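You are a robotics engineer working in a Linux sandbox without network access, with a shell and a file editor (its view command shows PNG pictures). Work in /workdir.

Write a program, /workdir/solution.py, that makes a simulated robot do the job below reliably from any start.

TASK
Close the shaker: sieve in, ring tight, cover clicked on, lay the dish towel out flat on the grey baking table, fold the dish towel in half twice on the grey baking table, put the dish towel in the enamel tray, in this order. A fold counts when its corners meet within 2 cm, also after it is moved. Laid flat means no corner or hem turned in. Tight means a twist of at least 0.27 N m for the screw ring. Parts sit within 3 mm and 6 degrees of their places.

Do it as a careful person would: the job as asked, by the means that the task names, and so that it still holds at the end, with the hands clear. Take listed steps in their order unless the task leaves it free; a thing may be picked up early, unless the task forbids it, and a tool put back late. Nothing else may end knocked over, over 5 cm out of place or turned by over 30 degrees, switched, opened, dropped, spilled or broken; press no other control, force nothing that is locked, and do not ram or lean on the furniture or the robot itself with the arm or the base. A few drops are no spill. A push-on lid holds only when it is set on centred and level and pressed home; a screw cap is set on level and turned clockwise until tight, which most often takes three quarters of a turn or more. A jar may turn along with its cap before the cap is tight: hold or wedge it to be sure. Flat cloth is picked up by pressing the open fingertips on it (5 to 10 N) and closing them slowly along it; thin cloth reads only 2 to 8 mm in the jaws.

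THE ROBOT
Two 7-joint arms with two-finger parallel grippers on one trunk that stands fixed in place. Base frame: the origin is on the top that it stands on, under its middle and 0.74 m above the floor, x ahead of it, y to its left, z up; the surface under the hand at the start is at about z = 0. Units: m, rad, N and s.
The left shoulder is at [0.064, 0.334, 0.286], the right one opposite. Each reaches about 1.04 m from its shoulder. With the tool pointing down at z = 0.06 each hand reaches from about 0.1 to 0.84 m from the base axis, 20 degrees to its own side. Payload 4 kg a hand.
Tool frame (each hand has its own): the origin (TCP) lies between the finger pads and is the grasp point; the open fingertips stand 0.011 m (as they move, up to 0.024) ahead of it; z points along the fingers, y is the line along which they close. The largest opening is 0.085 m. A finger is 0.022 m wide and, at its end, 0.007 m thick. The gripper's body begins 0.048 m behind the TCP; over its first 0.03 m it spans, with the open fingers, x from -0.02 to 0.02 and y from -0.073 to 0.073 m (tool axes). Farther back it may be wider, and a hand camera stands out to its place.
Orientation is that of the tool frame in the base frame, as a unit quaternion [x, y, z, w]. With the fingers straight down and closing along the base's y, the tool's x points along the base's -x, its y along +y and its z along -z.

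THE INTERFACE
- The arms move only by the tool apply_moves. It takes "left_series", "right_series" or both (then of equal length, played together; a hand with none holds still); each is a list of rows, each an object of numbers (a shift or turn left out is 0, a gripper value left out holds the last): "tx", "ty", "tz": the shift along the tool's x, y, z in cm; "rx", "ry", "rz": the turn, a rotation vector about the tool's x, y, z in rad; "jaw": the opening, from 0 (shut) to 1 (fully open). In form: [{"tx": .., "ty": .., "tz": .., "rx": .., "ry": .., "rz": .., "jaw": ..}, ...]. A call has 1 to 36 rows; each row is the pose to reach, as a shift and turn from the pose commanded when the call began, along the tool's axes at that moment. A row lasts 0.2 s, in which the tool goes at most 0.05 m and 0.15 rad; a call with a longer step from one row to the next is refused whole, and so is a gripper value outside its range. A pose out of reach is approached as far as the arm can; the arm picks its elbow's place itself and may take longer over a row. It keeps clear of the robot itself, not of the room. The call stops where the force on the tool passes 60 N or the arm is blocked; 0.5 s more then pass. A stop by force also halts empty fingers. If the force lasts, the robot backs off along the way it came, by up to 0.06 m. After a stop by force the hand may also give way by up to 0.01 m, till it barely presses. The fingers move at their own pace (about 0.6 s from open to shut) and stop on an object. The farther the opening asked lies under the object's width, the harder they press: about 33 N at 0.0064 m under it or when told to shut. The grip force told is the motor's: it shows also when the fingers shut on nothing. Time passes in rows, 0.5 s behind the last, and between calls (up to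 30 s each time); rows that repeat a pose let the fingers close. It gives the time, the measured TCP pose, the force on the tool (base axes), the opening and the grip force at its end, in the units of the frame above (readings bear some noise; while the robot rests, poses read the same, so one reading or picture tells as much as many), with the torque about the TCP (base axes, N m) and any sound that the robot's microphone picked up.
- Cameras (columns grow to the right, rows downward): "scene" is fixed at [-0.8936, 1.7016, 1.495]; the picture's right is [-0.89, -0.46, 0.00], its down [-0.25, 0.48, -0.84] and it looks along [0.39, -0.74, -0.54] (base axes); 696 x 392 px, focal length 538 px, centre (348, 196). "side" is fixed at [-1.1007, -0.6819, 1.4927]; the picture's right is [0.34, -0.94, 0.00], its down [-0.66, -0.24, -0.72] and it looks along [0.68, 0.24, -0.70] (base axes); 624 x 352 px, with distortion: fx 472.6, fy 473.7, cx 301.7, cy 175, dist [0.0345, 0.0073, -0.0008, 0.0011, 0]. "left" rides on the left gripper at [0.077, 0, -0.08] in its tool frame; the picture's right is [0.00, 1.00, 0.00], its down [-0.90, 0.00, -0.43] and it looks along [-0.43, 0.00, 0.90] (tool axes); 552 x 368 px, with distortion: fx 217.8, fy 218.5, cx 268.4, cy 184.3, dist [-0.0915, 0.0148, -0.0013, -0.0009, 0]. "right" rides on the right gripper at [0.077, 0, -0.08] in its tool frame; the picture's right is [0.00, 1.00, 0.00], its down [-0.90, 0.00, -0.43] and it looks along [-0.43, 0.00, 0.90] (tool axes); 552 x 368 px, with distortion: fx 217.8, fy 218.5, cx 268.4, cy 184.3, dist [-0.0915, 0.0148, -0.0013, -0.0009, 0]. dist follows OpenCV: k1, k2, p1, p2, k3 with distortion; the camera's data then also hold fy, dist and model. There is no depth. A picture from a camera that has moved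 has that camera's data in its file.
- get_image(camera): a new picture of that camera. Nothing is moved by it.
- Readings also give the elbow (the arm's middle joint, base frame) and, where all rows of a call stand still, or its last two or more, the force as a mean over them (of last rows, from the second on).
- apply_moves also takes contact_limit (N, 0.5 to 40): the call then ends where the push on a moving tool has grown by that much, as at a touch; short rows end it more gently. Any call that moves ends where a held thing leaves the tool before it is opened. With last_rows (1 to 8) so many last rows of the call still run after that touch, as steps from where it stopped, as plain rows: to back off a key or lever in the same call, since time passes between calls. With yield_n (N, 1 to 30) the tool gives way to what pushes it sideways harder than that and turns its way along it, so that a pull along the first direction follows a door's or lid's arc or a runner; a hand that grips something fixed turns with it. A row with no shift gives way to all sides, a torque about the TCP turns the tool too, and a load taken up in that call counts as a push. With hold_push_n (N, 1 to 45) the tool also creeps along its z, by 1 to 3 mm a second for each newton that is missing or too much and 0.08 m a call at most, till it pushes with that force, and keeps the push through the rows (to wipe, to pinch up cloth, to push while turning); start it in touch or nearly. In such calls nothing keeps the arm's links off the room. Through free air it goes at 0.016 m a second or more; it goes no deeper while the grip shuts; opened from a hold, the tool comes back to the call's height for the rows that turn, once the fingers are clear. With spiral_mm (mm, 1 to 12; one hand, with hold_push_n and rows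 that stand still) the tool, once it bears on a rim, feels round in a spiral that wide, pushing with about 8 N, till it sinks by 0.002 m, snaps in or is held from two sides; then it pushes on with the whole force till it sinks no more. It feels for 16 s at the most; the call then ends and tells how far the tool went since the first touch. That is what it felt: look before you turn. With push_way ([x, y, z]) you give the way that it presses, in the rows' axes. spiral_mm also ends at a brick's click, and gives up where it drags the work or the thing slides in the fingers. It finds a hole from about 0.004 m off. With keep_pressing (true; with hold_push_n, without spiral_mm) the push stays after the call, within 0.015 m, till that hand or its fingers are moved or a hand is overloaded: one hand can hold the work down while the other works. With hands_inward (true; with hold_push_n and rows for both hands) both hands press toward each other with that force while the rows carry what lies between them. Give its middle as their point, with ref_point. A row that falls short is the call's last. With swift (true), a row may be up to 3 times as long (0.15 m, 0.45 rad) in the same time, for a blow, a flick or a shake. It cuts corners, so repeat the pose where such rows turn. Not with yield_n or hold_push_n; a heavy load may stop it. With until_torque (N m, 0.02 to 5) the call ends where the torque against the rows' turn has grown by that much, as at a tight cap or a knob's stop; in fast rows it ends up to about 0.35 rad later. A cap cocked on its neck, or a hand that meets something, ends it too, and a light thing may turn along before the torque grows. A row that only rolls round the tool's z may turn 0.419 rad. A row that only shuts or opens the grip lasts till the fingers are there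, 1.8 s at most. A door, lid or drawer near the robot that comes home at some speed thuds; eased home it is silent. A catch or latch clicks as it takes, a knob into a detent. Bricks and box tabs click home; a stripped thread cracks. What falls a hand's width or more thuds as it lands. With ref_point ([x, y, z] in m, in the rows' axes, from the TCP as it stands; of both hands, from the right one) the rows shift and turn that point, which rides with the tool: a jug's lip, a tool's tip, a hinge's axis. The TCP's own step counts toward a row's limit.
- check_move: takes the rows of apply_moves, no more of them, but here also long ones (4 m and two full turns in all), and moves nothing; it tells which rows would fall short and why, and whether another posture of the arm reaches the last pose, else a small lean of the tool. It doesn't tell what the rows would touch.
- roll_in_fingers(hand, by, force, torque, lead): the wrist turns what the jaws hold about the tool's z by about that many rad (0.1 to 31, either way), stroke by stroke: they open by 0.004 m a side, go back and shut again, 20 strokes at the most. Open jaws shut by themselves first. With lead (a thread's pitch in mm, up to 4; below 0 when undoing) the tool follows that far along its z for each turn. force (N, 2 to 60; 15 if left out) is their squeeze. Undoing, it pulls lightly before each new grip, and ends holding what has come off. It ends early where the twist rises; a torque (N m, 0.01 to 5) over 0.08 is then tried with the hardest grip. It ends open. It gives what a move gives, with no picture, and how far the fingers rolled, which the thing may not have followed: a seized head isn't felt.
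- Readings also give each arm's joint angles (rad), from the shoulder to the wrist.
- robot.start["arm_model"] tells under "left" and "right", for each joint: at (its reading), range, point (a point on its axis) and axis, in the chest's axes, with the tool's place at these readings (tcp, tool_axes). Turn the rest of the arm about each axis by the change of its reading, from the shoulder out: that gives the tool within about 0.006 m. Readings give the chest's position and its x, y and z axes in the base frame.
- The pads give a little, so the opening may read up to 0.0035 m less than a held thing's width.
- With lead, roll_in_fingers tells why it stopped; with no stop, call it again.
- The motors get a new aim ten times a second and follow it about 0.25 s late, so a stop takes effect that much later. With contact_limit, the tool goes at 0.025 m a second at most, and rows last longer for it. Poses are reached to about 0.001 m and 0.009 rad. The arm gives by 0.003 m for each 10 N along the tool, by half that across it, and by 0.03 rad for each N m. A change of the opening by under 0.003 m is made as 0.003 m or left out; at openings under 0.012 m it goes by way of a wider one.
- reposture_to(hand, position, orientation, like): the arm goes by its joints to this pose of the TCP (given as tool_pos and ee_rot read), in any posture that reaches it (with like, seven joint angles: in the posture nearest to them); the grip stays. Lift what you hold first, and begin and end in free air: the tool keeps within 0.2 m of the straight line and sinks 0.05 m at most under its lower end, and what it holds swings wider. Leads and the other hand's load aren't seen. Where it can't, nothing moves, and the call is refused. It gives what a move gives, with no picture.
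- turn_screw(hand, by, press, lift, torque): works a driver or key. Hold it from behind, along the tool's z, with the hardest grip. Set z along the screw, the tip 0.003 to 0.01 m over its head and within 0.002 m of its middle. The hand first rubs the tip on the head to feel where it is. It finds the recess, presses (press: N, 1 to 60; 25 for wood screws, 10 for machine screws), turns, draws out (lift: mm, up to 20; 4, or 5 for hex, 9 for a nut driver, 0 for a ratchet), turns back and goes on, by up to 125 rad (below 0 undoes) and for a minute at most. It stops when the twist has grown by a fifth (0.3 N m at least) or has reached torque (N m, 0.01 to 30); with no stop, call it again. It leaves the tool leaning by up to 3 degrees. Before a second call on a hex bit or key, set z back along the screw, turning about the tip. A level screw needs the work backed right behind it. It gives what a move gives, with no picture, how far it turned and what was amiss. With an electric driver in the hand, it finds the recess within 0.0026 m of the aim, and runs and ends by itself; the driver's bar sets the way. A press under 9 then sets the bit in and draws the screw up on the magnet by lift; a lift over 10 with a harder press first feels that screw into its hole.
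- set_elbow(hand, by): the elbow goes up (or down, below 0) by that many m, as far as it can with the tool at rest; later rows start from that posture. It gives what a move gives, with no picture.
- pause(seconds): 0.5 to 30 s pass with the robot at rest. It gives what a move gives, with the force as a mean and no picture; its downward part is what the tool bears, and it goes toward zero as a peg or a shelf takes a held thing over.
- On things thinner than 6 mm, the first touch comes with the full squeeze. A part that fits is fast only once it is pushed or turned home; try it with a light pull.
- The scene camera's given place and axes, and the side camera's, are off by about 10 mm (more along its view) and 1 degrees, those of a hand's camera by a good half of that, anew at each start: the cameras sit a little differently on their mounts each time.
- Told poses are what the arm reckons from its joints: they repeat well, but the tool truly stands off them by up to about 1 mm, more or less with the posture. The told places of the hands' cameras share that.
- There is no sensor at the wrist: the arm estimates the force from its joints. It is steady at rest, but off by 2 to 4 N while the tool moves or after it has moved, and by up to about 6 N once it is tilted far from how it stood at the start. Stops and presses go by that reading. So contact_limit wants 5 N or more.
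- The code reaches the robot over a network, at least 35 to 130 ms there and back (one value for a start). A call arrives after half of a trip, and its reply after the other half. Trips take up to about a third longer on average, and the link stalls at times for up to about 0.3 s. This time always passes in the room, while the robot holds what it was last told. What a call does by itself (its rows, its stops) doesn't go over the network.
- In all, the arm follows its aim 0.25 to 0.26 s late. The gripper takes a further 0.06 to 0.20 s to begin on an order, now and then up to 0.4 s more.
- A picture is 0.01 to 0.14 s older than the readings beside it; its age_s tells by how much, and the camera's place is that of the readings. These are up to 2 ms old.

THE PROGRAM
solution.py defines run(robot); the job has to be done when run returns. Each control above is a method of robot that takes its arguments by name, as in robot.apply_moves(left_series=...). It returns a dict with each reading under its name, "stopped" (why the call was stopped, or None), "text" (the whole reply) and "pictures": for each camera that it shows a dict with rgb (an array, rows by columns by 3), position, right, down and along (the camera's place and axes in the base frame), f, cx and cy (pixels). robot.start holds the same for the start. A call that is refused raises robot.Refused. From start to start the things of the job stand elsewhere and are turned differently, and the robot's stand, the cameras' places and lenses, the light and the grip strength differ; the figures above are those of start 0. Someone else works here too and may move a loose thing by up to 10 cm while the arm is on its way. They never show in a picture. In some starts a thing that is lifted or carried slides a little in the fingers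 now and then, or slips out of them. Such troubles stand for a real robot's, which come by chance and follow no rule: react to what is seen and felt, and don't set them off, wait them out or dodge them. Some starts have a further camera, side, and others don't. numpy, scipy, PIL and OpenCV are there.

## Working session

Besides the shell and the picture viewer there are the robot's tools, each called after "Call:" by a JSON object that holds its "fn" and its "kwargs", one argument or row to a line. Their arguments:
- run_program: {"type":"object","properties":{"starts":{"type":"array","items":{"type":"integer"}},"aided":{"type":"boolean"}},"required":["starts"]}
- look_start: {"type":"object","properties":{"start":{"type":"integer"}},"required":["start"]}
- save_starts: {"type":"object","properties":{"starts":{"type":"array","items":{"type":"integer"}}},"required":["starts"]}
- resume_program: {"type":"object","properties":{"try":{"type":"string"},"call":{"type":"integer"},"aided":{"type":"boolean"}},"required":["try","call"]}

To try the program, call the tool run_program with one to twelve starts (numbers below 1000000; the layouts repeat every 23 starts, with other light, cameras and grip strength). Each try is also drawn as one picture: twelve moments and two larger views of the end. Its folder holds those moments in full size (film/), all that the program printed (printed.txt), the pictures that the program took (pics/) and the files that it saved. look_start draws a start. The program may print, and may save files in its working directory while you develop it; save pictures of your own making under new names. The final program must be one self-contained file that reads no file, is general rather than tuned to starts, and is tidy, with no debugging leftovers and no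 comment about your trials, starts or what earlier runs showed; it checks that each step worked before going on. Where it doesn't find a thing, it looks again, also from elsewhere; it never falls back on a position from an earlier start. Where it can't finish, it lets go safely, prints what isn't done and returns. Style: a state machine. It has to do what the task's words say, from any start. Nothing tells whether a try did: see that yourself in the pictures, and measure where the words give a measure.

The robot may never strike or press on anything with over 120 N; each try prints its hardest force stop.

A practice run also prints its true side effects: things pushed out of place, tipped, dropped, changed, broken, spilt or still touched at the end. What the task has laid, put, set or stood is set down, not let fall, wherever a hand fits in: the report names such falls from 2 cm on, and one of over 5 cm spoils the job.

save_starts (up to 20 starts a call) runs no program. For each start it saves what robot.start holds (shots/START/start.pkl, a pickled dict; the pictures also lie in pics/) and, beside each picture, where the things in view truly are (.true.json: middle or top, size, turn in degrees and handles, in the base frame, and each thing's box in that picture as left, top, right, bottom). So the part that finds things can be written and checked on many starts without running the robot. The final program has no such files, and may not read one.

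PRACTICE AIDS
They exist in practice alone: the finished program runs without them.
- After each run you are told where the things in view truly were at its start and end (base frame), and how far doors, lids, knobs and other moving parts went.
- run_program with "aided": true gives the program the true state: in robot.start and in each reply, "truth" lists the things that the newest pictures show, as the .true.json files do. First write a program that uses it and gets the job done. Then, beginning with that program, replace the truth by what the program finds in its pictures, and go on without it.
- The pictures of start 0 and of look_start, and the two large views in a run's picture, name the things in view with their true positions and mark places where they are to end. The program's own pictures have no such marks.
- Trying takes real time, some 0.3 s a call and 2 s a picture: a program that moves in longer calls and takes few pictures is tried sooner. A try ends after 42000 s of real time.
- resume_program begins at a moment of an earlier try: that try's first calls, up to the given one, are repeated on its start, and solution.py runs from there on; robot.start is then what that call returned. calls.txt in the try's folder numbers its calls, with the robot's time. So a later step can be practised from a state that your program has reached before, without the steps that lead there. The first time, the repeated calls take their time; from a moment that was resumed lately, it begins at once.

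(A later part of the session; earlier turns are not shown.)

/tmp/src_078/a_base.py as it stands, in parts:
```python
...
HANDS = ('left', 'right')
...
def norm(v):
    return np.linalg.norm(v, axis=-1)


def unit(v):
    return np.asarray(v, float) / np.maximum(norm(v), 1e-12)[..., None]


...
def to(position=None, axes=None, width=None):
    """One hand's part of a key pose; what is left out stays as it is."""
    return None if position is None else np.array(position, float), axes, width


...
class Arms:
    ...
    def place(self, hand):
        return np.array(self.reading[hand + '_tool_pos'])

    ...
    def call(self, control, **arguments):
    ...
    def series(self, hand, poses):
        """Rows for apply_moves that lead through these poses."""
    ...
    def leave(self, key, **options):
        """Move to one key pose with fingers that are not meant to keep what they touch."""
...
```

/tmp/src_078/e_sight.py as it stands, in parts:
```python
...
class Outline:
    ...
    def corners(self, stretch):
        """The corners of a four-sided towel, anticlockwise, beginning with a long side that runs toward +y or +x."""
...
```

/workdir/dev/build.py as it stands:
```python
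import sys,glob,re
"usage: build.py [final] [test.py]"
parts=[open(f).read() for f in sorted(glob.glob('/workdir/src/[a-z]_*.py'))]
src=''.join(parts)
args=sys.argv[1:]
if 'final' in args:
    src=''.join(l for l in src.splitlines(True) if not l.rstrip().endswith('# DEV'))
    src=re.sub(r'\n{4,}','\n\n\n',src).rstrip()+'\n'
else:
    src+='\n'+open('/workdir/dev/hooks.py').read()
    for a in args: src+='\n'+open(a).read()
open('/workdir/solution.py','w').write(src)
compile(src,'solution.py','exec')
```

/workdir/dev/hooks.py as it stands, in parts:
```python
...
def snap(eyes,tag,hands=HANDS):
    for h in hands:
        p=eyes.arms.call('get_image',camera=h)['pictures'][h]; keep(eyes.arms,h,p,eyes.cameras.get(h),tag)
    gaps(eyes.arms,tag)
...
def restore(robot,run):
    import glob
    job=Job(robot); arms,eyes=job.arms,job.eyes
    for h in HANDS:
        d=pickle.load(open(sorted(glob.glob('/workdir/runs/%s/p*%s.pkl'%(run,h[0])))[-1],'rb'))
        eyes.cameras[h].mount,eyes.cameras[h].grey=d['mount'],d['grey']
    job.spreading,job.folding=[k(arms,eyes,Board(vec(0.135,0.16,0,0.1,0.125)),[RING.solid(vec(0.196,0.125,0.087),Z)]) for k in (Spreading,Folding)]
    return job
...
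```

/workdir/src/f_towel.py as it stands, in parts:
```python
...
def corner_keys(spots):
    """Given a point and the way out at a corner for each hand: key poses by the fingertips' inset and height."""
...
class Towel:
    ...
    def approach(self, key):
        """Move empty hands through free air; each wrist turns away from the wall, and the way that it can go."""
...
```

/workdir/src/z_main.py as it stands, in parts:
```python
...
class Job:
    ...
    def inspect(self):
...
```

```bash
cd /workdir/runs; for r in 05[6-9]* 06[0-7]* 069* 07[0-8]*; do echo "== $r"; grep -E "^GAPS|^FAILED" $r/log.txt | tail -n 7 | cut -c1-150; done 2>/dev/null | head -190
```

```text
== 056_start3
GAPS survey (663 -245 15) (671 242 4) (328 244 6) (378 -230 1) 01:487 32:476 03:285 12:343 02:592 13:555 0.98
GAPS shut (655 -236 19) (667 231 8) (352 248 7) (395 -217 1) 01:467 32:467 03:261 12:315 02:571 13:524 0.96
GAPS taut (277 -245 383) (275 241 373) (244 243 46) (265 -242 50) 01:486 32:485 03:333 12:328 02:593 13:581 0.11
GAPS foot (410 -243 302) (408 237 290) (307 239 7) (337 -245 15) 01:480 32:484 03:296 12:300 02:574 13:559 0.3
GAPS laid (660 -239 25) (662 235 14) (330 227 6) (365 -257 17) 01:474 32:485 03:295 12:332 02:571 13:574 0.99
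GAPS survey (692 -246 12) (671 236 7) (331 226 6) (365 -257 17) 01:482 32:484 03:327 12:340 02:594 13:580 0.99
== 057_start3
GAPS survey (691 -236 9) (684 245 8) (351 258 7) (371 -210 1) 01:481 32:468 03:321 12:333 02:599 13:552 0.99
FAILED smooth a pose was out of reach
FAILED letting go a pose was out of reach
GAPS survey (691 -236 9) (684 245 8) (351 258 7) (371 -210 1) 01:481 32:468 03:321 12:333 02:599 13:552 0.99
FAILED smooth a pose was out of reach
FAILED letting go a pose was out of reach
GAPS survey (691 -236 9) (684 245 8) (351 258 7) (371 -210 1) 01:481 32:468 03:321 12:333 02:599 13:552 0.99
== 057_start6
GAPS survey (616 -274 1) (636 210 1) (297 237 7) (327 -226 1) 01:484 32:464 03:292 12:340 02:602 13:534 0.97
GAPS shut (611 -267 1) (631 206 1) (301 230 7) (334 -222 1) 01:473 32:453 03:280 12:330 02:585 13:520 0.97
FAILED spread the fingers did not get the right layers
GAPS survey (617 -275 1) (638 212 1) (301 231 7) (334 -222 1) 01:487 32:454 03:287 12:337 02:596 13:529 0.97
GAPS shut (609 -261 1) (632 199 7) (311 225 6) (345 -227 1) 01:460 32:453 03:266 12:322 02:570 13:513 0.97
GAPS taut (283 -237 368) (279 243 373) (273 236 37) (293 -245 68) 01:480 32:482 03:300 12:336 02:577 13:575 0.1
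GAPS laid (660 -235 14) (655 242 16) (327 225 2) (389 -228 1) 01:477 32:457 03:271 12:328 02:568 13:540 0.95
== 058_start6
GAPS landed (275 38 3) (276 40 1) (619 40 2) (613 32 23) 01:3 32:23 03:338 12:343 02:344 13:337 0.49
GAPS survey (275 38 3) (276 40 1) (619 40 2) (613 32 23) 01:3 32:23 03:338 12:343 02:344 13:337 0.51
GAPS shut (313 38 3) (313 41 1) (586 43 1) (581 39 23) 01:3 32:22 03:268 12:273 02:273 13:268 0.4
GAPS apex (532 191 36) (526 197 34) (503 196 37) (501 232 48) 01:8 32:37 03:52 12:23 02:29 13:45 0.08
GAPS landed (544 92 4) (536 102 2) (516 102 6) (517 95 27) 01:12 32:22 03:35 12:20 02:29 13:32 0.25
GAPS survey (543 92 4) (536 103 2) (515 102 6) (517 96 25) 01:13 32:20 03:33 12:21 02:29 13:30 0.27
FAILED inspect quarter the corners do not meet
== 059_start6
GAPS survey (300 -250 2) (317 239 1) (659 228 4) (638 -261 21) 01:489 32:489 03:338 12:342 02:597 13:594 1.0
GAPS survey (300 -250 2) (317 239 1) (659 228 4) (638 -261 21) 01:489 32:489 03:338 12:342 02:597 13:594 1.0
== 060_start6
GAPS shut (307 -99 3) (308 -97 1) (584 -101 2) (579 -100 21) 01:3 32:19 03:272 12:276 02:277 13:271 0.42
GAPS apex (537 192 38) (531 192 37) (530 193 34) (525 235 47) 01:6 32:44 03:45 12:3 02:8 13:44 0.07
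GAPS landed (553 91 2) (547 100 1) (547 105 5) (545 98 25) 01:10 32:21 03:25 12:6 02:15 13:24 0.24
GAPS survey (550 92 3) (544 101 1) (544 106 5) (543 101 23) 01:11 32:18 03:23 12:6 02:15 13:22 0.26
GAPS shut (530 80 2) (523 89 1) (522 94 5) (520 87 22) 01:11 32:18 03:23 12:6 02:16 13:21 0.24
GAPS towed (251 -594 9) (238 -588 5) (226 -582 11) (227 -587 26) 01:14 32:15 03:30 12:14 02:27 13:23 0.24
GAPS survey (255 -590 8) (242 -584 6) (231 -578 11) (232 -583 26) 01:14 32:15 03:30 12:13 02:27 13:22 0.26
== 061_start6
GAPS survey (300 -250 2) (317 239 1) (659 228 4) (638 -261 21) 01:489 32:489 03:338 12:342 02:597 13:594 1.0
GAPS survey (300 -250 2) (317 239 1) (659 228 4) (638 -261 21) 01:489 32:489 03:338 12:342 02:597 13:594 1.0
GAPS survey (300 -250 2) (317 239 1) (659 228 4) (638 -261 21) 01:489 32:489 03:338 12:342 02:597 13:594 1.0
GAPS shut (314 -255 2) (329 234 1) (651 217 3) (636 -252 22) 01:489 32:469 03:322 12:322 02:579 13:575 0.99
FAILED spread stopped in row 18 (left hand): the held thing left the tool; the commanded pose is now the measured one
GAPS survey (493 -272 5) (371 6 1) (433 41 2) (453 -313 1) 01:303 32:354 03:57 12:71 02:318 13:329 0.35
== 062_start6
GAPS survey (300 -250 2) (317 239 1) (659 228 4) (638 -261 21) 01:489 32:489 03:338 12:342 02:597 13:594 1.0
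GAPS survey (300 -250 2) (317 239 1) (659 228 4) (638 -261 21) 01:489 32:489 03:338 12:342 02:597 13:594 1.0
GAPS survey (300 -250 2) (317 239 1) (659 228 4) (638 -261 21) 01:489 32:489 03:338 12:342 02:597 13:594 1.0
GAPS shut (314 -253 2) (331 236 1) (652 216 3) (636 -253 21) 01:489 32:469 03:322 12:321 02:578 13:576 0.98
FAILED spread stopped in row 19 (left hand): the held thing left the tool; the commanded pose is now the measured one
GAPS survey (667 -218 2) (376 -66 1) (412 -18 1) (436 -269 1) 01:328 32:252 03:236 12:59 02:324 13:211 0.34
== 063_start6
GAPS shut (580 -219 5) (577 217 17) (289 242 15) (303 -228 1) 01:436 32:470 03:277 12:289 02:545 13:522 0.93
GAPS taut (695 -220 373) (687 225 380) (726 259 97) (733 -218 87) 01:445 32:477 03:288 12:287 02:553 13:533 0.19
GAPS laid (321 -215 17) (322 224 28) (612 253 1) (597 -233 15) 01:439 32:486 03:276 12:292 02:551 13:533 0.92
GAPS survey (282 -228 16) (294 235 1) (612 253 1) (597 -233 15) 01:463 32:486 03:315 12:318 02:583 13:557 0.97
GAPS shut (300 -229 19) (319 234 1) (600 228 6) (584 -214 27) 01:463 32:442 03:284 12:281 02:546 13:521 0.94
GAPS taut (707 -262 98) (718 209 83) (696 217 374) (687 -233 388) 01:471 32:450 03:292 12:291 02:552 13:537 0.18
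GAPS laid (608 -261 1) (600 216 20) (320 217 16) (327 -230 35) 01:477 32:447 03:284 12:280 02:558 13:523 0.92
== 064_start6
GAPS shut (534 84 2) (530 91 2) (529 98 4) (521 87 26) 01:8 32:25 03:27 12:7 02:15 13:25 0.24
GAPS tow (480 -134 2) (473 -130 2) (469 -125 4) (468 -138 25) 01:8 32:24 03:26 12:6 02:14 13:24 0.25
GAPS tow (429 -301 2) (422 -296 2) (419 -289 4) (415 -301 24) 01:8 32:23 03:26 12:7 02:15 13:23 0.24
GAPS tow (378 -432 2) (374 -425 2) (371 -419 4) (364 -429 24) 01:8 32:23 03:26 12:7 02:14 13:24 0.23
GAPS tow (289 -517 1) (284 -512 5) (277 -502 22) (278 -509 39) 01:8 32:18 03:40 12:20 02:28 13:34 0.23
GAPS towed (244 -580 7) (241 -573 7) (225 -566 10) (225 -576 25) 01:7 32:18 03:26 12:17 02:23 13:24 0.25
GAPS survey (245 -580 7) (241 -573 7) (225 -566 10) (225 -576 25) 01:8 32:18 03:27 12:17 02:24 13:24 0.26
== 065_start6
GAPS tow (386 -311 2) (380 -305 2) (377 -299 3) (373 -310 23) 01:8 32:23 03:24 12:6 02:15 13:22 0.21
GAPS tow (316 -406 2) (311 -399 1) (307 -392 3) (302 -402 23) 01:8 32:22 03:25 12:8 02:16 13:23 0.21
GAPS tow (281 -445 1) (274 -439 1) (270 -433 1) (267 -435 12) 01:9 32:11 03:20 12:7 02:16 13:13 0.21
GAPS tow (219 -501 5) (212 -500 18) (204 -501 32) (205 -517 38) 01:14 32:17 03:39 12:16 02:30 13:27 0.19
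GAPS tow (193 -540 6) (185 -537 6) (175 -531 10) (174 -543 29) 01:8 32:22 03:29 12:12 02:20 13:26 0.25
GAPS survey (194 -540 6) (186 -537 6) (176 -530 10) (175 -543 29) 01:8 32:23 03:29 12:12 02:20 13:26 0.26
== 066_start6
GAPS tow (231 -556 6) (223 -550 6) (214 -542 9) (207 -554 27) 01:10 32:22 03:31 12:12 02:22 13:26 0.25
GAPS survey (232 -556 6) (224 -550 6) (214 -541 9) (208 -554 28) 01:10 32:23 03:32 12:13 02:23 13:27 0.26
== 067_start4
FAILED letting go reposture_to was refused: it found no way there; nothing moved
FAILED letting go reposture_to was refused: it found no way there; nothing moved
FAILED letting go reposture_to was refused: it found no way there; nothing moved
FAILED cover reposture_to was refused: it found no way there; nothing moved
FAILED letting go reposture_to was refused: it found no way there; nothing moved
FAILED letting go reposture_to was refused: it found no way there; nothing moved
FAILED letting go reposture_to was refused: it found no way there; nothing moved
== 067_start8
FAILED sieve the sieve does not go on
FAILED letting go stopped in row 5 (right hand): the held thing left the tool; the commanded pose is now the measured one
FAILED sieve the sieve was not found
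FAILED sieve the sieve was not found
FAILED sieve the sieve was not found
== 067_start9
FAILED cover the can is not in sight
FAILED cover the can cannot be made out
FAILED cover the can cannot be made out
FAILED cover the can cannot be made out
== 069_start4
GAPS hover (688 -239 1) (680 249 6) (339 246 1) (359 -235 12) 01:488 32:481 03:329 12:341 02:597 13:580 1.0
GAPS down (688 -239 1) (680 249 6) (339 246 1) (359 -235 12) 01:488 32:481 03:329 12:341 02:597 13:580 1.0
GAPS shut (688 -239 1) (680 249 6) (339 246 1) (361 -234 11) 01:488 32:480 03:327 12:341 02:597 13:578 0.99
GAPS bent (688 -239 1) (680 249 6) (339 246 1) (417 -177 12) 01:488 32:430 03:278 12:341 02:597 13:500 0.98
GAPS back (688 -239 1) (680 249 6) (339 246 1) (363 -231 21) 01:488 32:478 03:325 12:341 02:597 13:575 0.99
GAPS after (688 -239 1) (680 249 6) (339 246 1) (353 -242 2) 01:488 32:488 03:335 12:341 02:597 13:589 0.99
GAPS survey (688 -239 1) (680 249 6) (339 246 1) (353 -242 2) 01:488 32:488 03:335 12:341 02:597 13:589 0.99
== 070_start4
GAPS shut (689 -239 1) (666 239 21) (346 251 1) (365 -230 9) 01:478 32:481 03:324 12:320 02:598 13:557 0.98
GAPS after (689 -239 1) (679 244 17) (346 251 1) (356 -239 3) 01:483 32:490 03:333 12:333 02:598 13:581 0.98
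GAPS shut (690 -239 1) (666 239 19) (344 249 1) (365 -231 2) 01:478 32:480 03:325 12:322 02:598 13:558 0.99
GAPS after (690 -239 1) (680 244 15) (344 249 1) (355 -239 1) 01:483 32:488 03:334 12:336 02:598 13:582 0.99
GAPS shut (690 -239 1) (669 235 13) (344 249 1) (365 -230 1) 01:474 32:479 03:325 12:325 02:598 13:555 0.99
GAPS after (690 -239 1) (683 246 8) (344 249 1) (356 -240 1) 01:485 32:489 03:334 12:339 02:598 13:585 0.99
== 071_start4
GAPS shut (688 -239 1) (672 242 16) (338 245 1) (361 -234 11) 01:481 32:479 03:327 12:334 02:597 13:568 0.99
GAPS after (688 -239 1) (678 246 17) (338 245 1) (353 -243 2) 01:485 32:488 03:335 12:340 02:597 13:587 0.99
GAPS shut (688 -239 1) (672 242 14) (339 246 1) (353 -243 1) 01:481 32:489 03:335 12:333 02:597 13:580 1.0
GAPS after (688 -239 1) (677 244 16) (339 246 1) (353 -243 2) 01:483 32:489 03:335 12:338 02:597 13:585 1.0
GAPS shut (688 -239 1) (673 240 13) (339 246 1) (353 -243 2) 01:479 32:489 03:335 12:334 02:597 13:579 1.0
GAPS after (688 -239 1) (677 245 15) (339 246 1) (353 -243 2) 01:484 32:489 03:335 12:338 02:597 13:585 1.0
== 072_start4
GAPS shut (688 -239 1) (665 229 22) (339 245 1) (370 -224 2) 01:469 32:470 03:318 12:327 02:596 13:540 0.98
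GAPS after (688 -239 1) (673 241 19) (339 245 1) (364 -231 12) 01:480 32:476 03:324 12:334 02:596 13:564 0.99
GAPS shut (688 -239 1) (662 235 20) (339 245 1) (371 -226 2) 01:475 32:472 03:317 12:323 02:596 13:545 0.99
GAPS after (688 -239 1) (675 243 13) (339 245 1) (365 -231 12) 01:482 32:476 03:323 12:336 02:596 13:566 0.99
GAPS shut (688 -239 1) (662 232 12) (339 245 1) (371 -226 8) 01:471 32:472 03:317 12:323 02:596 13:542 0.98
GAPS after (688 -239 1) (677 242 5) (339 245 1) (356 -238 6) 01:481 32:483 03:332 12:338 02:596 13:577 0.99
== 073_start4
GAPS hover (688 -239 1) (671 234 22) (338 245 1) (359 -235 12) 01:473 32:480 03:329 12:333 02:597 13:563 0.99
GAPS shut (688 -239 1) (665 229 24) (338 245 1) (362 -233 10) 01:469 32:478 03:326 12:328 02:597 13:552 0.98
GAPS bent (688 -239 1) (609 173 24) (338 245 1) (417 -176 11) 01:420 32:428 03:278 12:281 02:597 13:398 0.94
GAPS back (688 -239 1) (661 227 34) (338 245 1) (364 -230 20) 01:467 32:476 03:324 12:325 02:597 13:545 0.98
GAPS after (688 -239 1) (678 246 9) (338 245 1) (354 -242 2) 01:485 32:487 03:334 12:340 02:597 13:585 0.99
GAPS inside (688 -239 1) (678 246 9) (338 245 1) (354 -242 2) 01:485 32:487 03:334 12:340 02:597 13:585 0.99
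GAPS hover (688 -239 1) (678 246 9) (338 245 1) (354 -242 2) 01:485 32:487 03:334 12:340 02:597 13:585 0.99
== 074_start4
GAPS shut (688 -239 1) (664 231 23) (338 245 1) (362 -233 10) 01:471 32:478 03:326 12:327 02:597 13:553 0.98
GAPS bent (688 -239 1) (613 180 26) (338 245 1) (417 -179 13) 01:426 32:431 03:277 12:283 02:597 13:409 0.94
GAPS back (688 -239 1) (661 227 34) (338 245 1) (365 -230 21) 01:467 32:476 03:323 12:325 02:597 13:544 0.98
GAPS after (688 -239 1) (677 247 9) (338 245 1) (353 -243 1) 01:486 32:488 03:335 12:339 02:597 13:587 0.99
== 075_start4
GAPS taut (279 -273 105) (290 207 64) (283 237 385) (277 -242 382) 01:481 32:479 03:278 12:322 02:581 13:550 0.14
GAPS laid (365 -264 2) (334 221 1) (638 236 32) (633 -239 26) 01:485 32:475 03:270 12:305 02:570 13:549 0.9
GAPS survey (366 -262 2) (334 221 1) (667 243 1) (686 -237 1) 01:484 32:480 03:320 12:333 02:587 13:577 0.95
GAPS shut (390 -252 13) (350 203 1) (658 245 1) (683 -234 1) 01:456 32:479 03:293 12:310 02:564 13:549 0.95
GAPS taut (276 -239 379) (280 229 370) (240 270 72) (270 -212 50) 01:468 32:483 03:330 12:303 02:595 13:544 0.11
GAPS laid (632 -239 20) (638 228 11) (330 252 1) (339 -232 6) 01:467 32:484 03:293 12:309 02:576 13:548 0.94
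GAPS survey (676 -233 1) (649 235 20) (329 252 1) (340 -231 6) 01:469 32:483 03:336 12:321 02:596 13:559 0.98
== 076_start4
GAPS survey (688 -239 1) (671 234 22) (338 245 1) (359 -235 12) 01:473 32:480 03:329 12:333 02:597 13:563 0.99
GAPS shut (695 -222 1) (677 215 22) (344 229 1) (363 -216 12) 01:437 32:445 03:332 12:333 02:571 13:533 0.91
FAILED first fold stopped in row 3 (left hand): the held thing left the tool; the commanded pose is now the measured one
GAPS survey (682 -225 1) (538 69 22) (289 -154 1) (355 -224 12) 01:328 32:96 03:327 12:334 02:399 13:345 0.54
== 077_start4
GAPS shut (602 -95 1) (598 -97 1) (302 -95 1) (323 -88 14) 01:4 32:25 03:279 12:296 02:300 13:275 0.42
GAPS sharp (606 -89 1) (602 -91 1) (298 -92 1) (323 -89 13) 01:4 32:27 03:283 12:304 02:308 13:279 0.43
GAPS apex (510 219 17) (504 196 19) (522 198 19) (523 183 57) 01:23 32:40 03:55 12:18 02:24 13:44 0.06
GAPS landed (522 126 2) (519 127 2) (531 122 1) (535 69 1) 01:3 32:53 03:58 12:13 02:9 13:60 0.26
GAPS survey (522 126 2) (518 127 2) (531 122 1) (535 70 1) 01:4 32:52 03:57 12:13 02:9 13:59 0.27
FAILED inspect quarter the corners do not meet
GAPS survey (522 126 2) (518 127 2) (531 122 1) (535 70 1) 01:4 32:52 03:57 12:13 02:9 13:59 0.27
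== 078_start4
GAPS landed (626 -102 1) (620 -104 1) (275 -97 1) (286 -99 4) 01:6 32:11 03:340 12:345 02:351 13:334 0.51
GAPS survey (626 -102 1) (620 -104 1) (275 -96 1) (286 -99 4) 01:6 32:11 03:340 12:345 02:351 13:334 0.52
GAPS shut (593 -104 3) (593 -103 1) (302 -93 1) (323 -97 3) 01:2 32:21 03:270 12:291 02:291 13:270 0.42
GAPS apex (528 230 47) (522 199 47) (511 202 7) (529 187 47) 01:31 32:46 03:43 12:41 02:51 13:13 0.06
GAPS landed (542 90 3) (541 92 1) (519 121 1) (533 62 1) 01:3 32:60 03:29 12:36 02:38 13:31 0.27
GAPS survey (541 89 3) (540 91 1) (519 121 1) (532 61 1) 01:3 32:61 03:29 12:36 02:38 13:31 0.28
FAILED inspect quarter the corners do not meet
```

```bash
cd /workdir; cat dev/shear.py; for n in 050 051 052 053 054 055 056 057 068; do python3 dev/shear.py $n 2>/dev/null | cut -c1-220; done | head -80
```

```text
import re,sys,glob,numpy as np
for f in sorted(sum([glob.glob('runs/%s*/log.txt'%a) for a in sys.argv[1:]],[])):
    g=None; way=None; last=None
    for l in open(f):
        if l.startswith('spread '): way=l.split()[1]; last=None
        if l.startswith('GAPS survey'): g=np.array([[int(v) for v in m] for m in re.findall(r'\((-?\d+) (-?\d+) (-?\d+)\)',l)]); new=True
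        if l.startswith('RECT') and g is not None and new:
            new=False
            c=np.array(eval(l[5:l.index(' sides')]),float)
            s=np.linalg.norm(np.roll(c,-1,0)-c,axis=1)
            if abs(s[0]-490)>25 or abs(s[1]-337)>25 or len(g)<4: continue
            u=(c[1]-c[0]+c[2]-c[3])/2; v=(c[2]-c[1]+c[3]-c[0])/2
            sh=u@v/np.linalg.norm(v)
            idx=[int(np.linalg.norm(g[:,:2]-p,axis=1).argmin()) for p in c]
            G=g[:,:2].astype(float); U=(G[1]-G[0]+G[2]-G[3])/2; V=(G[2]-G[1]+G[3]-G[0])/2
            print(f[5:15],'way',way,'order',idx,'shear seen %5.1f'%sh,'material %5.1f'%(sh*(1 if idx[0] in(0,2) else -1)),'true %5.1f'%(U@V/np.linalg.norm(V)),'d02',int(np.linalg.norm(G[0]-G[2])),'z',g[:,2].tolist(),'sides',s.round().astype(int).tolist(), '' if last is None else 'again'); last=1
057_start3 way -1.0 order [0, 1, 2, 3] shear seen  38.7 material  38.7 true  67.3 d02 598 z [12, 1, 12, 1] sides [489, 331, 475, 307] 
057_start3 way 1.0 order [0, 1, 2, 3] shear seen  14.0 material  14.0 true  41.8 d02 599 z [9, 8, 7, 1] sides [483, 342, 484, 340] 
057_start3 way 1.0 order [0, 1, 2, 3] shear seen  13.1 material  13.1 true  41.8 d02 599 z [9, 8, 7, 1] sides [483, 341, 482, 339] again
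057_start3 way 1.0 order [0, 1, 2, 3] shear seen  14.1 material  14.1 true  41.8 d02 599 z [9, 8, 7, 1] sides [484, 340, 483, 340] again
057_start3 way 1.0 order [0, 1, 2, 3] shear seen  16.0 material  16.0 true  41.8 d02 599 z [9, 8, 7, 1] sides [485, 342, 484, 339] again
057_start3 way 1.0 order [0, 1, 2, 3] shear seen  12.9 material  12.9 true  41.8 d02 599 z [9, 8, 7, 1] sides [484, 343, 484, 338] again
057_start3 way 1.0 order [0, 1, 2, 3] shear seen  16.3 material  16.3 true  41.8 d02 599 z [9, 8, 7, 1] sides [483, 339, 483, 338] again
057_start3 way 1.0 order [0, 1, 2, 3] shear seen  14.1 material  14.1 true  41.8 d02 599 z [9, 8, 7, 1] sides [483, 342, 484, 338] again
057_start3 way 1.0 order [0, 1, 2, 3] shear seen  15.8 material  15.8 true  41.8 d02 599 z [9, 8, 7, 1] sides [484, 341, 484, 339] again
057_start3 way 1.0 order [0, 1, 2, 3] shear seen  15.5 material  15.5 true  41.8 d02 599 z [9, 8, 7, 1] sides [484, 342, 483, 340] again
057_start6 way -1.0 order [0, 1, 2, 3] shear seen  31.5 material  31.5 true  61.1 d02 602 z [1, 1, 7, 1] sides [481, 339, 485, 314] 
057_start6 way 1.0 order [0, 1, 2, 3] shear seen  23.1 material  23.1 true  60.2 d02 596 z [1, 1, 7, 1] sides [491, 344, 482, 312] 
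068_start4 way 1.0 order [0, 1, 2, 3] shear seen   6.9 material   6.9 true  51.7 d02 597 z [1, 11, 1, 12] sides [486, 344, 479, 331] 
068_start4 way 1.0 order [0, 1, 2, 3] shear seen   4.9 material   4.9 true  29.8 d02 597 z [1, 22, 1, 12] sides [486, 344, 479, 331] again
068_start4 way -1.0 order [3, 2, 1, 0] shear seen -15.9 material  15.9 true  35.1 d02 593 z [14, 1, 1, 1] sides [483, 335, 483, 332] 
068_start4 way -1.0 order [3, 2, 1, 0] shear seen -12.1 material  12.1 true  33.2 d02 593 z [14, 1, 1, 1] sides [486, 337, 481, 336] again
068_start4 way 1.0 order [0, 1, 2, 3] shear seen  13.1 material  13.1 true  50.8 d02 604 z [1, 16, 1, 12] sides [486, 339, 481, 333] 
068_start4 way 1.0 order [0, 1, 2, 3] shear seen  11.6 material  11.6 true  36.0 d02 604 z [1, 20, 1, 12] sides [486, 342, 481, 334] again
068_start4 way -1.0 order [3, 2, 1, 0] shear seen -10.4 material  10.4 true  39.8 d02 595 z [11, 2, 1, 1] sides [488, 339, 480, 336] 
068_start4 way -1.0 order [3, 2, 1, 0] shear seen  -9.3 material   9.3 true  24.8 d02 595 z [11, 1, 1, 1] sides [487, 341, 481, 336] again
068_start4 way 1.0 order [0, 1, 2, 3] shear seen   9.0 material   9.0 true  45.6 d02 601 z [1, 14, 1, 11] sides [486, 342, 483, 333] 
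068_start4 way 1.0 order [0, 1, 2, 3] shear seen   8.0 material   8.0 true  30.7 d02 601 z [1, 22, 1, 11] sides [487, 342, 484, 333] again
068_start4 way -1.0 order [3, 2, 1, 0] shear seen  -9.0 material   9.0 true  35.5 d02 595 z [4, 1, 1, 1] sides [486, 338, 485, 333] 
068_start4 way -1.0 order [3, 2, 1, 0] shear seen  -7.3 material   7.3 true  24.6 d02 595 z [4, 1, 1, 1] sides [485, 338, 485, 333] again
068_start4 way 1.0 order [0, 1, 2, 3] shear seen   6.8 material   6.8 true  43.1 d02 600 z [1, 14, 1, 12] sides [487, 342, 485, 331] 
068_start4 way 1.0 order [0, 1, 2, 3] shear seen   4.9 material   4.9 true  28.1 d02 600 z [1, 23, 1, 12] sides [487, 344, 487, 333] again
068_start4 way -1.0 order [3, 2, 1, 0] shear seen  -6.1 material   6.1 true  34.6 d02 594 z [11, 1, 1, 1] sides [486, 341, 485, 336] 
068_start4 way -1.0 order [3, 2, 1, 0] shear seen  -2.7 material   2.7 true  23.4 d02 595 z [9, 1, 1, 1] sides [488, 341, 487, 334] again
068_start4 way 1.0 order [0, 1, 2, 3] shear seen   9.8 material   9.8 true  45.6 d02 599 z [1, 14, 1, 12] sides [489, 344, 483, 333] 
068_start4 way 1.0 order [0, 1, 2, 3] shear seen   4.1 material   4.1 true  27.8 d02 599 z [1, 23, 1, 12] sides [491, 343, 486, 336] again
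068_start4 way -1.0 order [3, 2, 1, 0] shear seen  -8.5 material   8.5 true  28.2 d02 588 z [18, 1, 1, 1] sides [488, 337, 483, 335] 
068_start4 way -1.0 order [3, 2, 1, 0] shear seen  -7.2 material   7.2 true  16.8 d02 588 z [18, 1, 1, 1] sides [489, 339, 483, 336] again
068_start4 way 1.0 order [0, 1, 2, 3] shear seen   7.6 material   7.6 true  49.8 d02 604 z [1, 13, 1, 12] sides [485, 342, 482, 333] 
068_start8 way 1.0 order [0, 1, 2, 3] shear seen   5.4 material   5.4 true  38.9 d02 596 z [11, 17, 1, 1] sides [468, 341, 486, 331] 
068_start8 way 1.0 order [0, 1, 2, 3] shear seen   1.6 material   1.6 true  22.6 d02 594 z [11, 20, 1, 1] sides [470, 341, 486, 329] again
068_start8 way 1.0 order [0, 1, 2, 3] shear seen   8.8 material   8.8 true  22.6 d02 594 z [11, 20, 1, 1] sides [470, 343, 486, 331] again
068_start8 way -1.0 order [3, 2, 1, 0] shear seen -10.9 material  10.9 true  23.1 d02 598 z [2, 1, 1, 11] sides [489, 339, 485, 337] 
068_start8 way -1.0 order [3, 2, 1, 0] shear seen  -9.2 material   9.2 true  13.5 d02 598 z [2, 1, 1, 11] sides [490, 340, 483, 337] again
068_start8 way -1.0 order [3, 2, 1, 0] shear seen  -5.3 material   5.3 true  13.5 d02 598 z [2, 1, 1, 11] sides [489, 337, 486, 339] again
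068_start8 way 1.0 order [0, 1, 2, 3] shear seen  20.0 material  20.0 true  46.1 d02 580 z [20, 14, 20, 1] sides [476, 340, 485, 330] 
068_start8 way 1.0 order [0, 1, 2, 3] shear seen  15.4 material  15.4 true  32.7 d02 581 z [20, 19, 20, 1] sides [479, 341, 485, 329] again
068_start8 way -1.0 order [3, 2, 1, 0] shear seen -10.1 material  10.1 true  49.2 d02 603 z [3, 3, 1, 15] sides [489, 341, 482, 333] 
068_start8 way -1.0 order [3, 2, 1, 0] shear seen  -7.5 material   7.5 true  36.4 d02 604 z [1, 1, 1, 15] sides [488, 340, 484, 332] again
068_start8 way -1.0 order [0, 1, 2, 3] shear seen  -1.6 material  -1.6 true  27.7 d02 597 z [4, 14, 7, 1] sides [487, 337, 488, 337] 
068_start8 way -1.0 order [0, 1, 2, 3] shear seen  -1.3 material  -1.3 true  29.6 d02 597 z [4, 14, 7, 1] sides [487, 337, 489, 339] again
068_start8 way -1.0 order [3, 2, 1, 0] shear seen  -2.2 material   2.2 true  33.4 d02 595 z [5, 3, 6, 17] sides [494, 335, 481, 335] 
068_start8 way -1.0 order [3, 2, 1, 0] shear seen  -1.5 material   1.5 true  25.7 d02 597 z [1, 1, 6, 17] sides [494, 336, 483, 337] again
068_start8 way 1.0 order [0, 1, 2, 3] shear seen  -1.6 material  -1.6 true  35.3 d02 589 z [16, 15, 3, 1] sides [481, 341, 492, 333] 
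068_start8 way 1.0 order [0, 1, 2, 3] shear seen  -1.5 material  -1.5 true  11.5 d02 593 z [14, 20, 4, 1] sides [486, 341, 493, 338] again
068_start8 way 1.0 order [0, 1, 2, 3] shear seen   1.0 material   1.0 true  11.5 d02 593 z [14, 20, 4, 1] sides [487, 341, 492, 349] again
068_start9 way 1.0 order [3, 2, 1, 0] shear seen -21.7 material  21.7 true  23.1 d02 593 z [11, 1, 1, 11] sides [490, 335, 476, 338] 
068_start9 way 1.0 order [3, 2, 1, 0] shear seen -21.3 material  21.3 true  23.1 d02 593 z [11, 1, 1, 11] sides [486, 331, 473, 341] again
068_start9 way -1.0 order [0, 1, 2, 3] shear seen  13.9 material  13.9 true  15.1 d02 594 z [1, 1, 11, 4] sides [483, 341, 485, 340] 
068_start9 way -1.0 order [0, 1, 2, 3] shear seen  14.5 material  14.5 true  17.3 d02 597 z [1, 1, 10, 4] sides [485, 340, 484, 340] again
068_start9 way 1.0 order [3, 2, 1, 0] shear seen -18.1 material  18.1 true  22.2 d02 598 z [6, 1, 1, 13] sides [484, 341, 483, 344] 
068_start9 way -1.0 order [0, 1, 2, 3] shear seen  12.1 material  12.1 true  22.8 d02 597 z [1, 2, 4, 14] sides [481, 344, 489, 341] 
068_start9 way -1.0 order [0, 1, 2, 3] shear seen  13.1 material  13.1 true   8.7 d02 597 z [1, 2, 4, 7] sides [481, 344, 489, 339] again
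068_start9 way -1.0 order [0, 1, 2, 3] shear seen   5.6 material   5.6 true   8.7 d02 597 z [1, 2, 4, 7] sides [479, 341, 490, 342] again
068_start9 way 1.0 order [3, 2, 1, 0] shear seen   8.4 material  -8.4 true   2.3 d02 581 z [4, 1, 1, 10] sides [475, 341, 481, 319] 
068_start9 way 1.0 order [0, 1, 2, 3] shear seen  -2.9 material  -2.9 true  37.2 d02 594 z [1, 13, 5, 2] sides [485, 339, 489, 337] 
068_start9 way 1.0 order [0, 1, 2, 3] shear seen  -4.2 material  -4.2 true  13.0 d02 595 z [1, 23, 5, 2] sides [487, 341, 488, 338] again
068_start9 way -1.0 order [3, 2, 1, 0] shear seen  -2.0 material   2.0 true -10.3 d02 585 z [16, 1, 1, 10] sides [492, 343, 481, 335] 
068_start9 way -1.0 order [3, 2, 1, 0] shear seen   1.8 material  -1.8 true -10.3 d02 585 z [16, 1, 1, 10] sides [492, 338, 483, 345] again
068_start9 way 1.0 order [0, 1, 2, 3] shear seen  -1.1 material  -1.1 true  45.9 d02 585 z [5, 16, 14, 1] sides [466, 336, 484, 333] 
068_start9 way 1.0 order [0, 1, 2, 3] shear seen   0.7 material   0.7 true  12.8 d02 590 z [8, 21, 13, 3] sides [474, 340, 490, 334] again
068_start9 way 1.0 order [0, 1, 2, 3] shear seen   0.1 material   0.1 true  12.8 d02 590 z [8, 21, 13, 3] sides [468, 343, 484, 342] again
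068_start9 way -1.0 order [3, 2, 1, 0] shear seen -11.0 material  11.0 true   4.4 d02 591 z [16, 1, 1, 1] sides [484, 340, 485, 335] 
068_start9 way -1.0 order [3, 2, 1, 0] shear seen -10.9 material  10.9 true   4.4 d02 591 z [16, 1, 1, 1] sides [482, 340, 486, 342] again
```

```bash
cd /workdir/runs; for r in 068_start4 068_start8 068_start9 057_start6 056_start3; do echo "== $r"; grep -E "^GAPS (taut|survey)" $r/log.txt | cut -c1-140 | head -24; done
```

```text
== 068_start4
GAPS survey (267 -345 1) (157 -230 1) (82 -209 13) (257 -311 41) 01:159 32:204 03:53 12:78 02:229 13:134 0.16
GAPS survey (467 -368 34) (500 -64 1) (549 105 1) (491 -269 1) 01:307 32:378 03:107 12:175 02:481 13:205 0.33
GAPS survey (394 -124 1) (345 105 1) (471 381 21) (424 -42 3) 01:234 32:425 03:87 12:304 02:511 13:166 0.35
GAPS taut (282 -261 391) (264 -40 302) (280 272 369) (373 -132 249) 01:238 32:431 03:212 12:319 02:533 13:152 0.19
GAPS survey (555 -307 12) (567 -79 1) (609 207 1) (653 -210 1) 01:228 32:419 03:138 12:289 02:516 13:156 0.25
GAPS survey (472 -394 1) (460 66 2) (412 120 2) (459 -126 1) 01:460 32:250 03:268 12:72 02:517 13:192 0.31
GAPS survey (398 -163 6) (382 192 2) (470 391 18) (529 -35 6) 01:355 32:430 03:183 12:218 02:558 13:270 0.31
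GAPS taut (281 -291 382) (294 95 99) (279 284 367) (286 -99 132) 01:478 32:449 03:315 12:328 02:575 13:196 0.15
GAPS survey (614 -299 2) (350 91 1) (601 299 1) (399 -102 12) 01:470 32:449 03:291 12:325 02:598 13:199 0.62
GAPS taut (307 -217 388) (281 221 369) (230 243 67) (197 -191 101) 01:439 32:436 03:308 12:307 02:566 13:498 0.16
GAPS survey (688 -239 1) (652 217 11) (338 245 1) (359 -235 12) 01:457 32:480 03:329 12:315 02:597 13:538 0.99
GAPS survey (688 -239 1) (671 234 22) (338 245 1) (359 -235 12) 01:473 32:480 03:329 12:333 02:597 13:563 0.99
GAPS survey (688 -239 1) (671 234 22) (338 245 1) (359 -235 12) 01:473 32:480 03:329 12:333 02:597 13:563 0.99
GAPS survey (688 -239 1) (671 234 22) (338 245 1) (359 -235 12) 01:473 32:480 03:329 12:333 02:597 13:563 0.99
GAPS taut (697 -220 368) (690 232 382) (749 255 84) (684 -216 80) 01:452 32:475 03:288 12:304 02:555 13:540 0.13
GAPS survey (318 -231 14) (322 237 1) (655 257 1) (639 -216 1) 01:468 32:473 03:321 12:333 02:593 13:552 0.99
GAPS survey (318 -231 14) (322 237 1) (655 257 1) (640 -218 1) 01:468 32:475 03:322 12:333 02:593 13:555 0.99
GAPS taut (291 -234 390) (285 227 372) (274 267 69) (263 -215 64) 01:461 32:482 03:327 12:305 02:595 13:539 0.16
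GAPS survey (674 -239 1) (657 226 16) (335 261 1) (343 -221 12) 01:465 32:482 03:331 12:324 02:604 13:546 0.98
GAPS survey (674 -239 1) (669 238 20) (335 261 1) (343 -221 12) 01:477 32:482 03:331 12:335 02:604 13:563 0.98
GAPS survey (674 -239 1) (669 238 20) (335 261 1) (343 -221 12) 01:477 32:482 03:331 12:335 02:604 13:563 0.98
GAPS survey (674 -239 1) (669 238 20) (335 261 1) (343 -221 12) 01:477 32:482 03:331 12:335 02:604 13:563 0.98
GAPS taut (700 -221 371) (686 227 380) (733 261 81) (693 -218 79) 01:448 32:480 03:292 12:304 02:563 13:537 0.14
GAPS survey (322 -235 11) (320 231 2) (647 264 1) (645 -213 1) 01:466 32:477 03:323 12:328 02:595 13:550 0.99
== 068_start8
GAPS survey (254 -334 1) (147 -233 1) (30 -201 27) (237 -292 55) 01:147 32:227 03:70 12:124 02:261 13:120 0.2
GAPS survey (420 -404 1) (536 -22 3) (443 121 1) (382 -194 1) 01:399 32:320 03:213 12:170 02:525 13:230 0.36
GAPS survey (434 -182 8) (437 249 2) (467 398 24) (449 56 1) 01:431 32:343 03:238 12:153 02:581 13:193 0.37
GAPS taut (282 -292 379) (277 100 129) (281 292 377) (293 -111 109) 01:464 32:484 03:325 12:313 02:584 13:212 0.14
GAPS survey (619 -308 11) (390 97 1) (613 293 4) (349 -110 1) 01:465 32:481 03:334 12:296 02:601 13:211 0.6
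GAPS taut (290 -224 383) (287 215 372) (233 270 76) (258 -213 63) 01:439 32:483 03:321 12:305 02:584 13:528 0.14
GAPS survey (656 -253 11) (662 206 17) (339 252 1) (331 -236 1) 01:459 32:488 03:325 12:326 02:596 13:552 0.97
GAPS survey (656 -252 11) (673 219 20) (340 252 1) (331 -236 1) 01:471 32:488 03:325 12:335 02:594 13:569 0.97
GAPS survey (656 -252 11) (673 219 20) (340 252 1) (331 -236 1) 01:471 32:488 03:325 12:335 02:594 13:569 0.97
GAPS survey (656 -252 11) (673 219 20) (340 252 1) (331 -236 1) 01:471 32:488 03:325 12:335 02:594 13:569 0.97
GAPS taut (703 -228 377) (690 228 383) (709 269 75) (720 -220 50) 01:456 32:489 03:327 12:311 02:581 13:559 0.16
GAPS survey (312 -240 2) (325 235 1) (655 250 1) (645 -239 11) 01:475 32:489 03:333 12:330 02:598 13:571 0.98
GAPS survey (312 -240 2) (316 242 1) (655 250 1) (645 -239 11) 01:482 32:489 03:333 12:339 02:598 13:582 0.99
GAPS survey (312 -240 2) (316 242 1) (655 250 1) (645 -239 11) 01:482 32:489 03:333 12:339 02:598 13:582 0.99
GAPS survey (312 -240 2) (316 242 1) (655 250 1) (645 -239 11) 01:482 32:489 03:333 12:339 02:598 13:582 0.99
GAPS survey (282 -99 9) (288 -96 8) (629 -100 1) (620 -99 13) 01:6 32:15 03:338 12:341 02:347 13:332 0.51
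GAPS survey (305 -91 10) (309 -87 8) (615 -92 1) (602 -92 13) 01:6 32:17 03:297 12:306 02:310 13:293 0.43
GAPS survey (305 -91 10) (309 -87 8) (615 -92 1) (602 -92 13) 01:6 32:17 03:297 12:306 02:310 13:293 0.43
GAPS survey (504 26 1) (500 44 8) (436 301 1) (467 312 1) 01:19 32:32 03:288 12:264 02:283 13:270 0.31
GAPS survey (470 -382 18) (476 -26 8) (492 148 1) (528 -104 1) 01:356 32:254 03:284 12:174 02:530 13:94 0.41
GAPS taut (280 -276 370) (263 114 149) (281 273 374) (295 -114 121) 01:448 32:462 03:297 12:276 02:549 13:231 0.15
GAPS survey (606 -297 7) (384 109 1) (605 284 22) (398 -116 1) 01:462 32:450 03:275 12:282 02:581 13:225 0.55
GAPS taut (295 -212 378) (275 226 369) (234 255 63) (278 -216 82) 01:438 32:473 03:296 12:310 02:566 13:527 0.15
GAPS survey (675 -227 20) (649 224 14) (335 244 20) (366 -223 1) 01:451 32:468 03:309 12:314 02:580 13:529 0.97
== 068_start9
GAPS survey (292 -253 1) (152 -182 1) (53 -187 1) (256 -223 39) 01:156 32:209 03:60 12:99 02:247 13:118 0.14
GAPS survey (479 -401 1) (511 21 1) (410 36 1) (456 -142 4) 01:423 32:183 03:260 12:102 02:442 13:172 0.34
GAPS survey (596 -103 1) (459 246 1) (449 378 15) (469 -11 1) 01:374 32:389 03:156 12:133 02:503 13:257 0.43
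GAPS taut (279 -270 369) (289 138 188) (248 297 314) (252 -114 97) 01:446 32:464 03:314 12:206 02:570 13:270 0.14
GAPS survey (598 -305 1) (540 86 1) (586 275 3) (331 -148 1) 01:395 32:493 03:309 12:194 02:580 13:313 0.63
GAPS taut (252 -241 62) (295 228 67) (288 236 382) (282 -233 372) 01:470 32:469 03:311 12:315 02:575 13:552 0.13
GAPS survey (339 -250 11) (328 229 1) (661 248 1) (662 -229 11) 01:479 32:477 03:323 12:333 02:593 13:566 0.98
GAPS survey (339 -250 11) (328 229 1) (661 248 1) (662 -229 11) 01:479 32:477 03:323 12:333 02:593 13:566 0.98
GAPS survey (339 -250 11) (328 229 1) (661 248 1) (662 -229 11) 01:479 32:477 03:323 12:333 02:593 13:566 0.98
GAPS taut (710 -262 82) (729 221 66) (703 228 371) (698 -227 373) 01:483 32:455 03:293 12:306 02:568 13:543 0.14
GAPS survey (654 -253 1) (656 234 1) (323 241 11) (326 -240 4) 01:487 32:481 03:328 12:333 02:594 13:577 0.97
GAPS survey (656 -254 1) (656 234 1) (322 241 10) (326 -240 4) 01:488 32:481 03:330 12:334 02:597 13:577 0.97
GAPS survey (656 -254 1) (656 234 1) (322 241 10) (326 -240 4) 01:488 32:481 03:330 12:334 02:597 13:577 0.97
GAPS survey (656 -254 1) (656 234 1) (322 241 10) (326 -240 4) 01:488 32:481 03:330 12:334 02:597 13:577 0.97
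GAPS taut (246 -262 70) (303 215 46) (277 240 380) (283 -230 376) 01:480 32:470 03:309 12:335 02:590 13:554 0.11
GAPS survey (330 -252 6) (335 234 1) (670 240 1) (661 -237 13) 01:486 32:477 03:331 12:335 02:598 13:572 0.98
GAPS survey (330 -252 6) (335 234 1) (670 240 1) (661 -237 13) 01:486 32:477 03:331 12:335 02:598 13:572 0.98
GAPS survey (330 -252 6) (335 234 1) (670 240 1) (661 -237 13) 01:486 32:477 03:331 12:335 02:598 13:572 0.98
GAPS taut (733 -259 76) (733 224 70) (703 226 372) (694 -229 379) 01:483 32:455 03:306 12:303 02:568 13:549 0.17
GAPS survey (657 -255 1) (661 230 2) (325 242 4) (331 -237 14) 01:485 32:479 03:326 12:336 02:597 13:571 0.99
GAPS survey (657 -255 1) (661 230 2) (325 242 4) (319 -248 7) 01:485 32:490 03:338 12:336 02:597 13:587 0.99
GAPS survey (657 -255 1) (661 230 2) (325 242 4) (319 -248 7) 01:485 32:490 03:338 12:336 02:597 13:587 0.99
GAPS survey (657 -255 1) (661 230 2) (325 242 4) (319 -248 7) 01:485 32:490 03:338 12:336 02:597 13:587 0.99
GAPS survey (620 -102 1) (609 -98 1) (273 -89 1) (281 -96 10) 01:11 32:13 03:339 12:336 02:347 13:328 0.52
== 057_start6
GAPS survey (221 -309 1) (120 -196 1) (20 -173 2) (231 -275 44) 01:151 32:238 03:55 12:102 02:242 13:142 0.15
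GAPS survey (217 -310 6) (120 -196 1) (22 -174 4) (227 -286 3) 01:149 32:233 03:26 12:100 02:237 13:139 0.15
GAPS survey (469 -366 29) (526 -113 1) (483 42 1) (472 -274 1) 01:260 32:316 03:96 12:160 02:409 13:169 0.31
GAPS survey (453 -136 9) (559 179 1) (411 369 1) (483 -38 7) 01:332 32:413 03:102 12:240 02:506 13:230 0.36
GAPS taut (304 -267 370) (310 111 202) (262 287 318) (303 -89 112) 01:413 32:430 03:313 12:216 02:558 13:219 0.15
GAPS survey (624 -352 1) (537 49 1) (607 179 5) (445 -120 3) 01:410 32:340 03:293 12:147 02:531 13:192 0.53
GAPS survey (629 -361 10) (537 49 1) (607 179 5) (442 -131 3) 01:420 32:351 03:296 12:147 02:540 13:203 0.56
GAPS survey (448 -100 4) (450 120 4) (471 414 49) (414 10 7) 01:220 32:410 03:115 12:298 02:516 13:115 0.38
GAPS survey (470 -386 28) (403 53 1) (491 170 16) (509 -197 1) 01:444 32:367 03:194 12:147 02:556 13:271 0.41
GAPS taut (306 -279 375) (279 172 249) (309 302 394) (309 -90 123) 01:469 32:476 03:315 12:197 02:581 13:292 0.16
GAPS survey (665 -283 19) (519 172 1) (644 303 25) (455 -96 2) 01:478 32:442 03:281 12:182 02:586 13:275 0.46
GAPS taut (280 -259 381) (256 190 260) (272 314 203) (304 -151 84) 01:465 32:481 03:316 12:137 02:600 13:386 0.14
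GAPS survey (672 -239 23) (564 195 6) (502 306 4) (458 -140 2) 01:447 32:448 03:236 12:127 02:571 13:351 0.71
GAPS taut (705 -276 89) (698 199 58) (694 237 374) (708 -227 354) 01:476 32:464 03:269 12:318 02:586 13:518 0.16
GAPS survey (616 -274 1) (636 210 1) (297 237 7) (327 -226 1) 01:484 32:464 03:292 12:340 02:602 13:534 0.97
GAPS survey (617 -275 1) (638 212 1) (301 231 7) (334 -222 1) 01:487 32:454 03:287 12:337 02:596 13:529 0.97
GAPS taut (283 -237 368) (279 243 373) (273 236 37) (293 -245 68) 01:480 32:482 03:300 12:336 02:577 13:575 0.1
== 056_start3
GAPS survey (663 -245 15) (671 242 4) (328 244 6) (378 -230 1) 01:487 32:476 03:285 12:343 02:592 13:555 0.98
GAPS taut (277 -245 383) (275 241 373) (244 243 46) (265 -242 50) 01:486 32:485 03:333 12:328 02:593 13:581 0.11
GAPS survey (692 -246 12) (671 236 7) (331 226 6) (365 -257 17) 01:482 32:484 03:327 12:340 02:594 13:580 0.99
```

```bash
cd /workdir; cat > dev/t.py <<'EOF'
def stretch(self, corners, push, by, inset=0.05):
    arms = self.arms
    pair = (1, 3) if norm(corners[1]-corners[3]) < norm(corners[0]-corners[2]) else (2, 0)
    way = unit(corners[pair[0]] - corners[pair[1]])
    spots = {'left': (corners[pair[0]], way), 'right': (corners[pair[1]], -way)}
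    key = corner_keys(spots)
    self.approach(key(inset, 0.05, width=0))
    arms.leave(key(inset, 0.003))
    steps = [0,0,0,0] + list(np.linspace(0, by, 6)[1:]) + [by]*2
    rows = {h + '_series': arms.series(h, [key(inset - s, 0.003, width=0)[h] for s in steps]) for h in HANDS}
    arms.call('apply_moves', **rows, hold_push_n=push)
    snap(self.eyes, 'pulled')
    arms.leave({h: to(arms.place(h) + Z * 0.05) for h in HANDS})
def run(robot):
    job=restore(robot,'068_start4')
    job.inspect()
    for push, by in ((10, 0.008), (20, 0.012)):
        stretch(job.spreading, job.corners, push, by)
        job.inspect()
EOF
python3 dev/build.py dev/t.py
```

```text
(no output)
```

Call:
{"fn": "resume_program", "kwargs": {
  "try": "068_start4",
  "call": 256,
  "aided": true
}}

```text
start 4: the program ran to its end; ended at 506 s after 25 calls; force stops 0; side effects: none; picture: runs/087_start4/film.png
truly, at the start (base frame, m): sieve top middle [0.263, 0.23, 0.018], turned -85.0 degrees; screw ring middle [0.047, 0.229, 0.02], turned -90.0 degrees; dust cover middle [0.08, 0.115, 0.019], turned -90.0 degrees; dish towel middle [0.194, -0.237, 0.025], its own corners [[0.267, -0.345, 0.001], [0.157, -0.23, 0.001], [0.082, -0.209, 0.013], [0.257, -0.311, 0.041]], 16% lying open; grey baking table top [0.33, -0.23, 0.0], turned 90.0 degrees; towel tray top [0.133, -0.55, 0.004], turned -100.0 degrees; enamel tray middle [0.133, -0.55, 0.014], turned -100.0 degrees
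truly, at the end (base frame, m): sieve top middle [0.196, 0.125, 0.101], turned -36.0 degrees; screw ring middle [0.196, 0.125, 0.094], turned 45.0 degrees; dust cover middle [0.196, 0.125, 0.108], turned -121.0 degrees; dish towel middle [0.521, 0.004, 0.001], its own corners [[0.702, -0.239, 0.001], [0.673, 0.238, 0.022], [0.341, 0.246, 0.001], [0.371, -0.23, 0.012]], 97% lying open; grey baking table top [0.33, -0.23, 0.0], turned 90.0 degrees; towel tray top [0.133, -0.55, 0.004], turned -100.0 degrees; shaker can middle [0.196, 0.125, 0.055], turned -103.0 degrees; small drying board middle [0.136, 0.161, 0.006], turned -90.0 degrees
truly, parts that move: pink mailer left inner wall turns from 90 (shut) to 0 (open) degrees: 0 at the start, 0 to 0 on the way, 0 at the end; pink mailer left front ear turns from 90 (shut) to 0 (open) degrees: -0 at the start, -0 to -0 on the way, -0 at the end; pink mailer left outer wall turns from 90 (shut) to 0 (open) degrees: 0 at the start, 0 to 0 on the way, 0 at the end; pink mailer right outer wall turns from 90 (shut) to 0 (open) degrees: -0 at the start, -0 to -0 on the way, -0 at the end; pink mailer right front ear turns from 90 (shut) to 0 (open) degrees: -0 at the start, -0 to -0 on the way, -0 at the end; pink mailer right wall top turns from 90 (shut) to 0 (open) degrees: 0 at the start, 0 to 0 on the way, 0 at the end; pink mailer right inner wall turns from 90 (shut) to 0 (open) degrees: 0 at the start, 0 to 0 on the way, 0 at the end; pink mailer front wall turns from 90 (shut) to 0 (open) degrees: 0 at the start, 0 to 0 on the way, 0 at the end
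```

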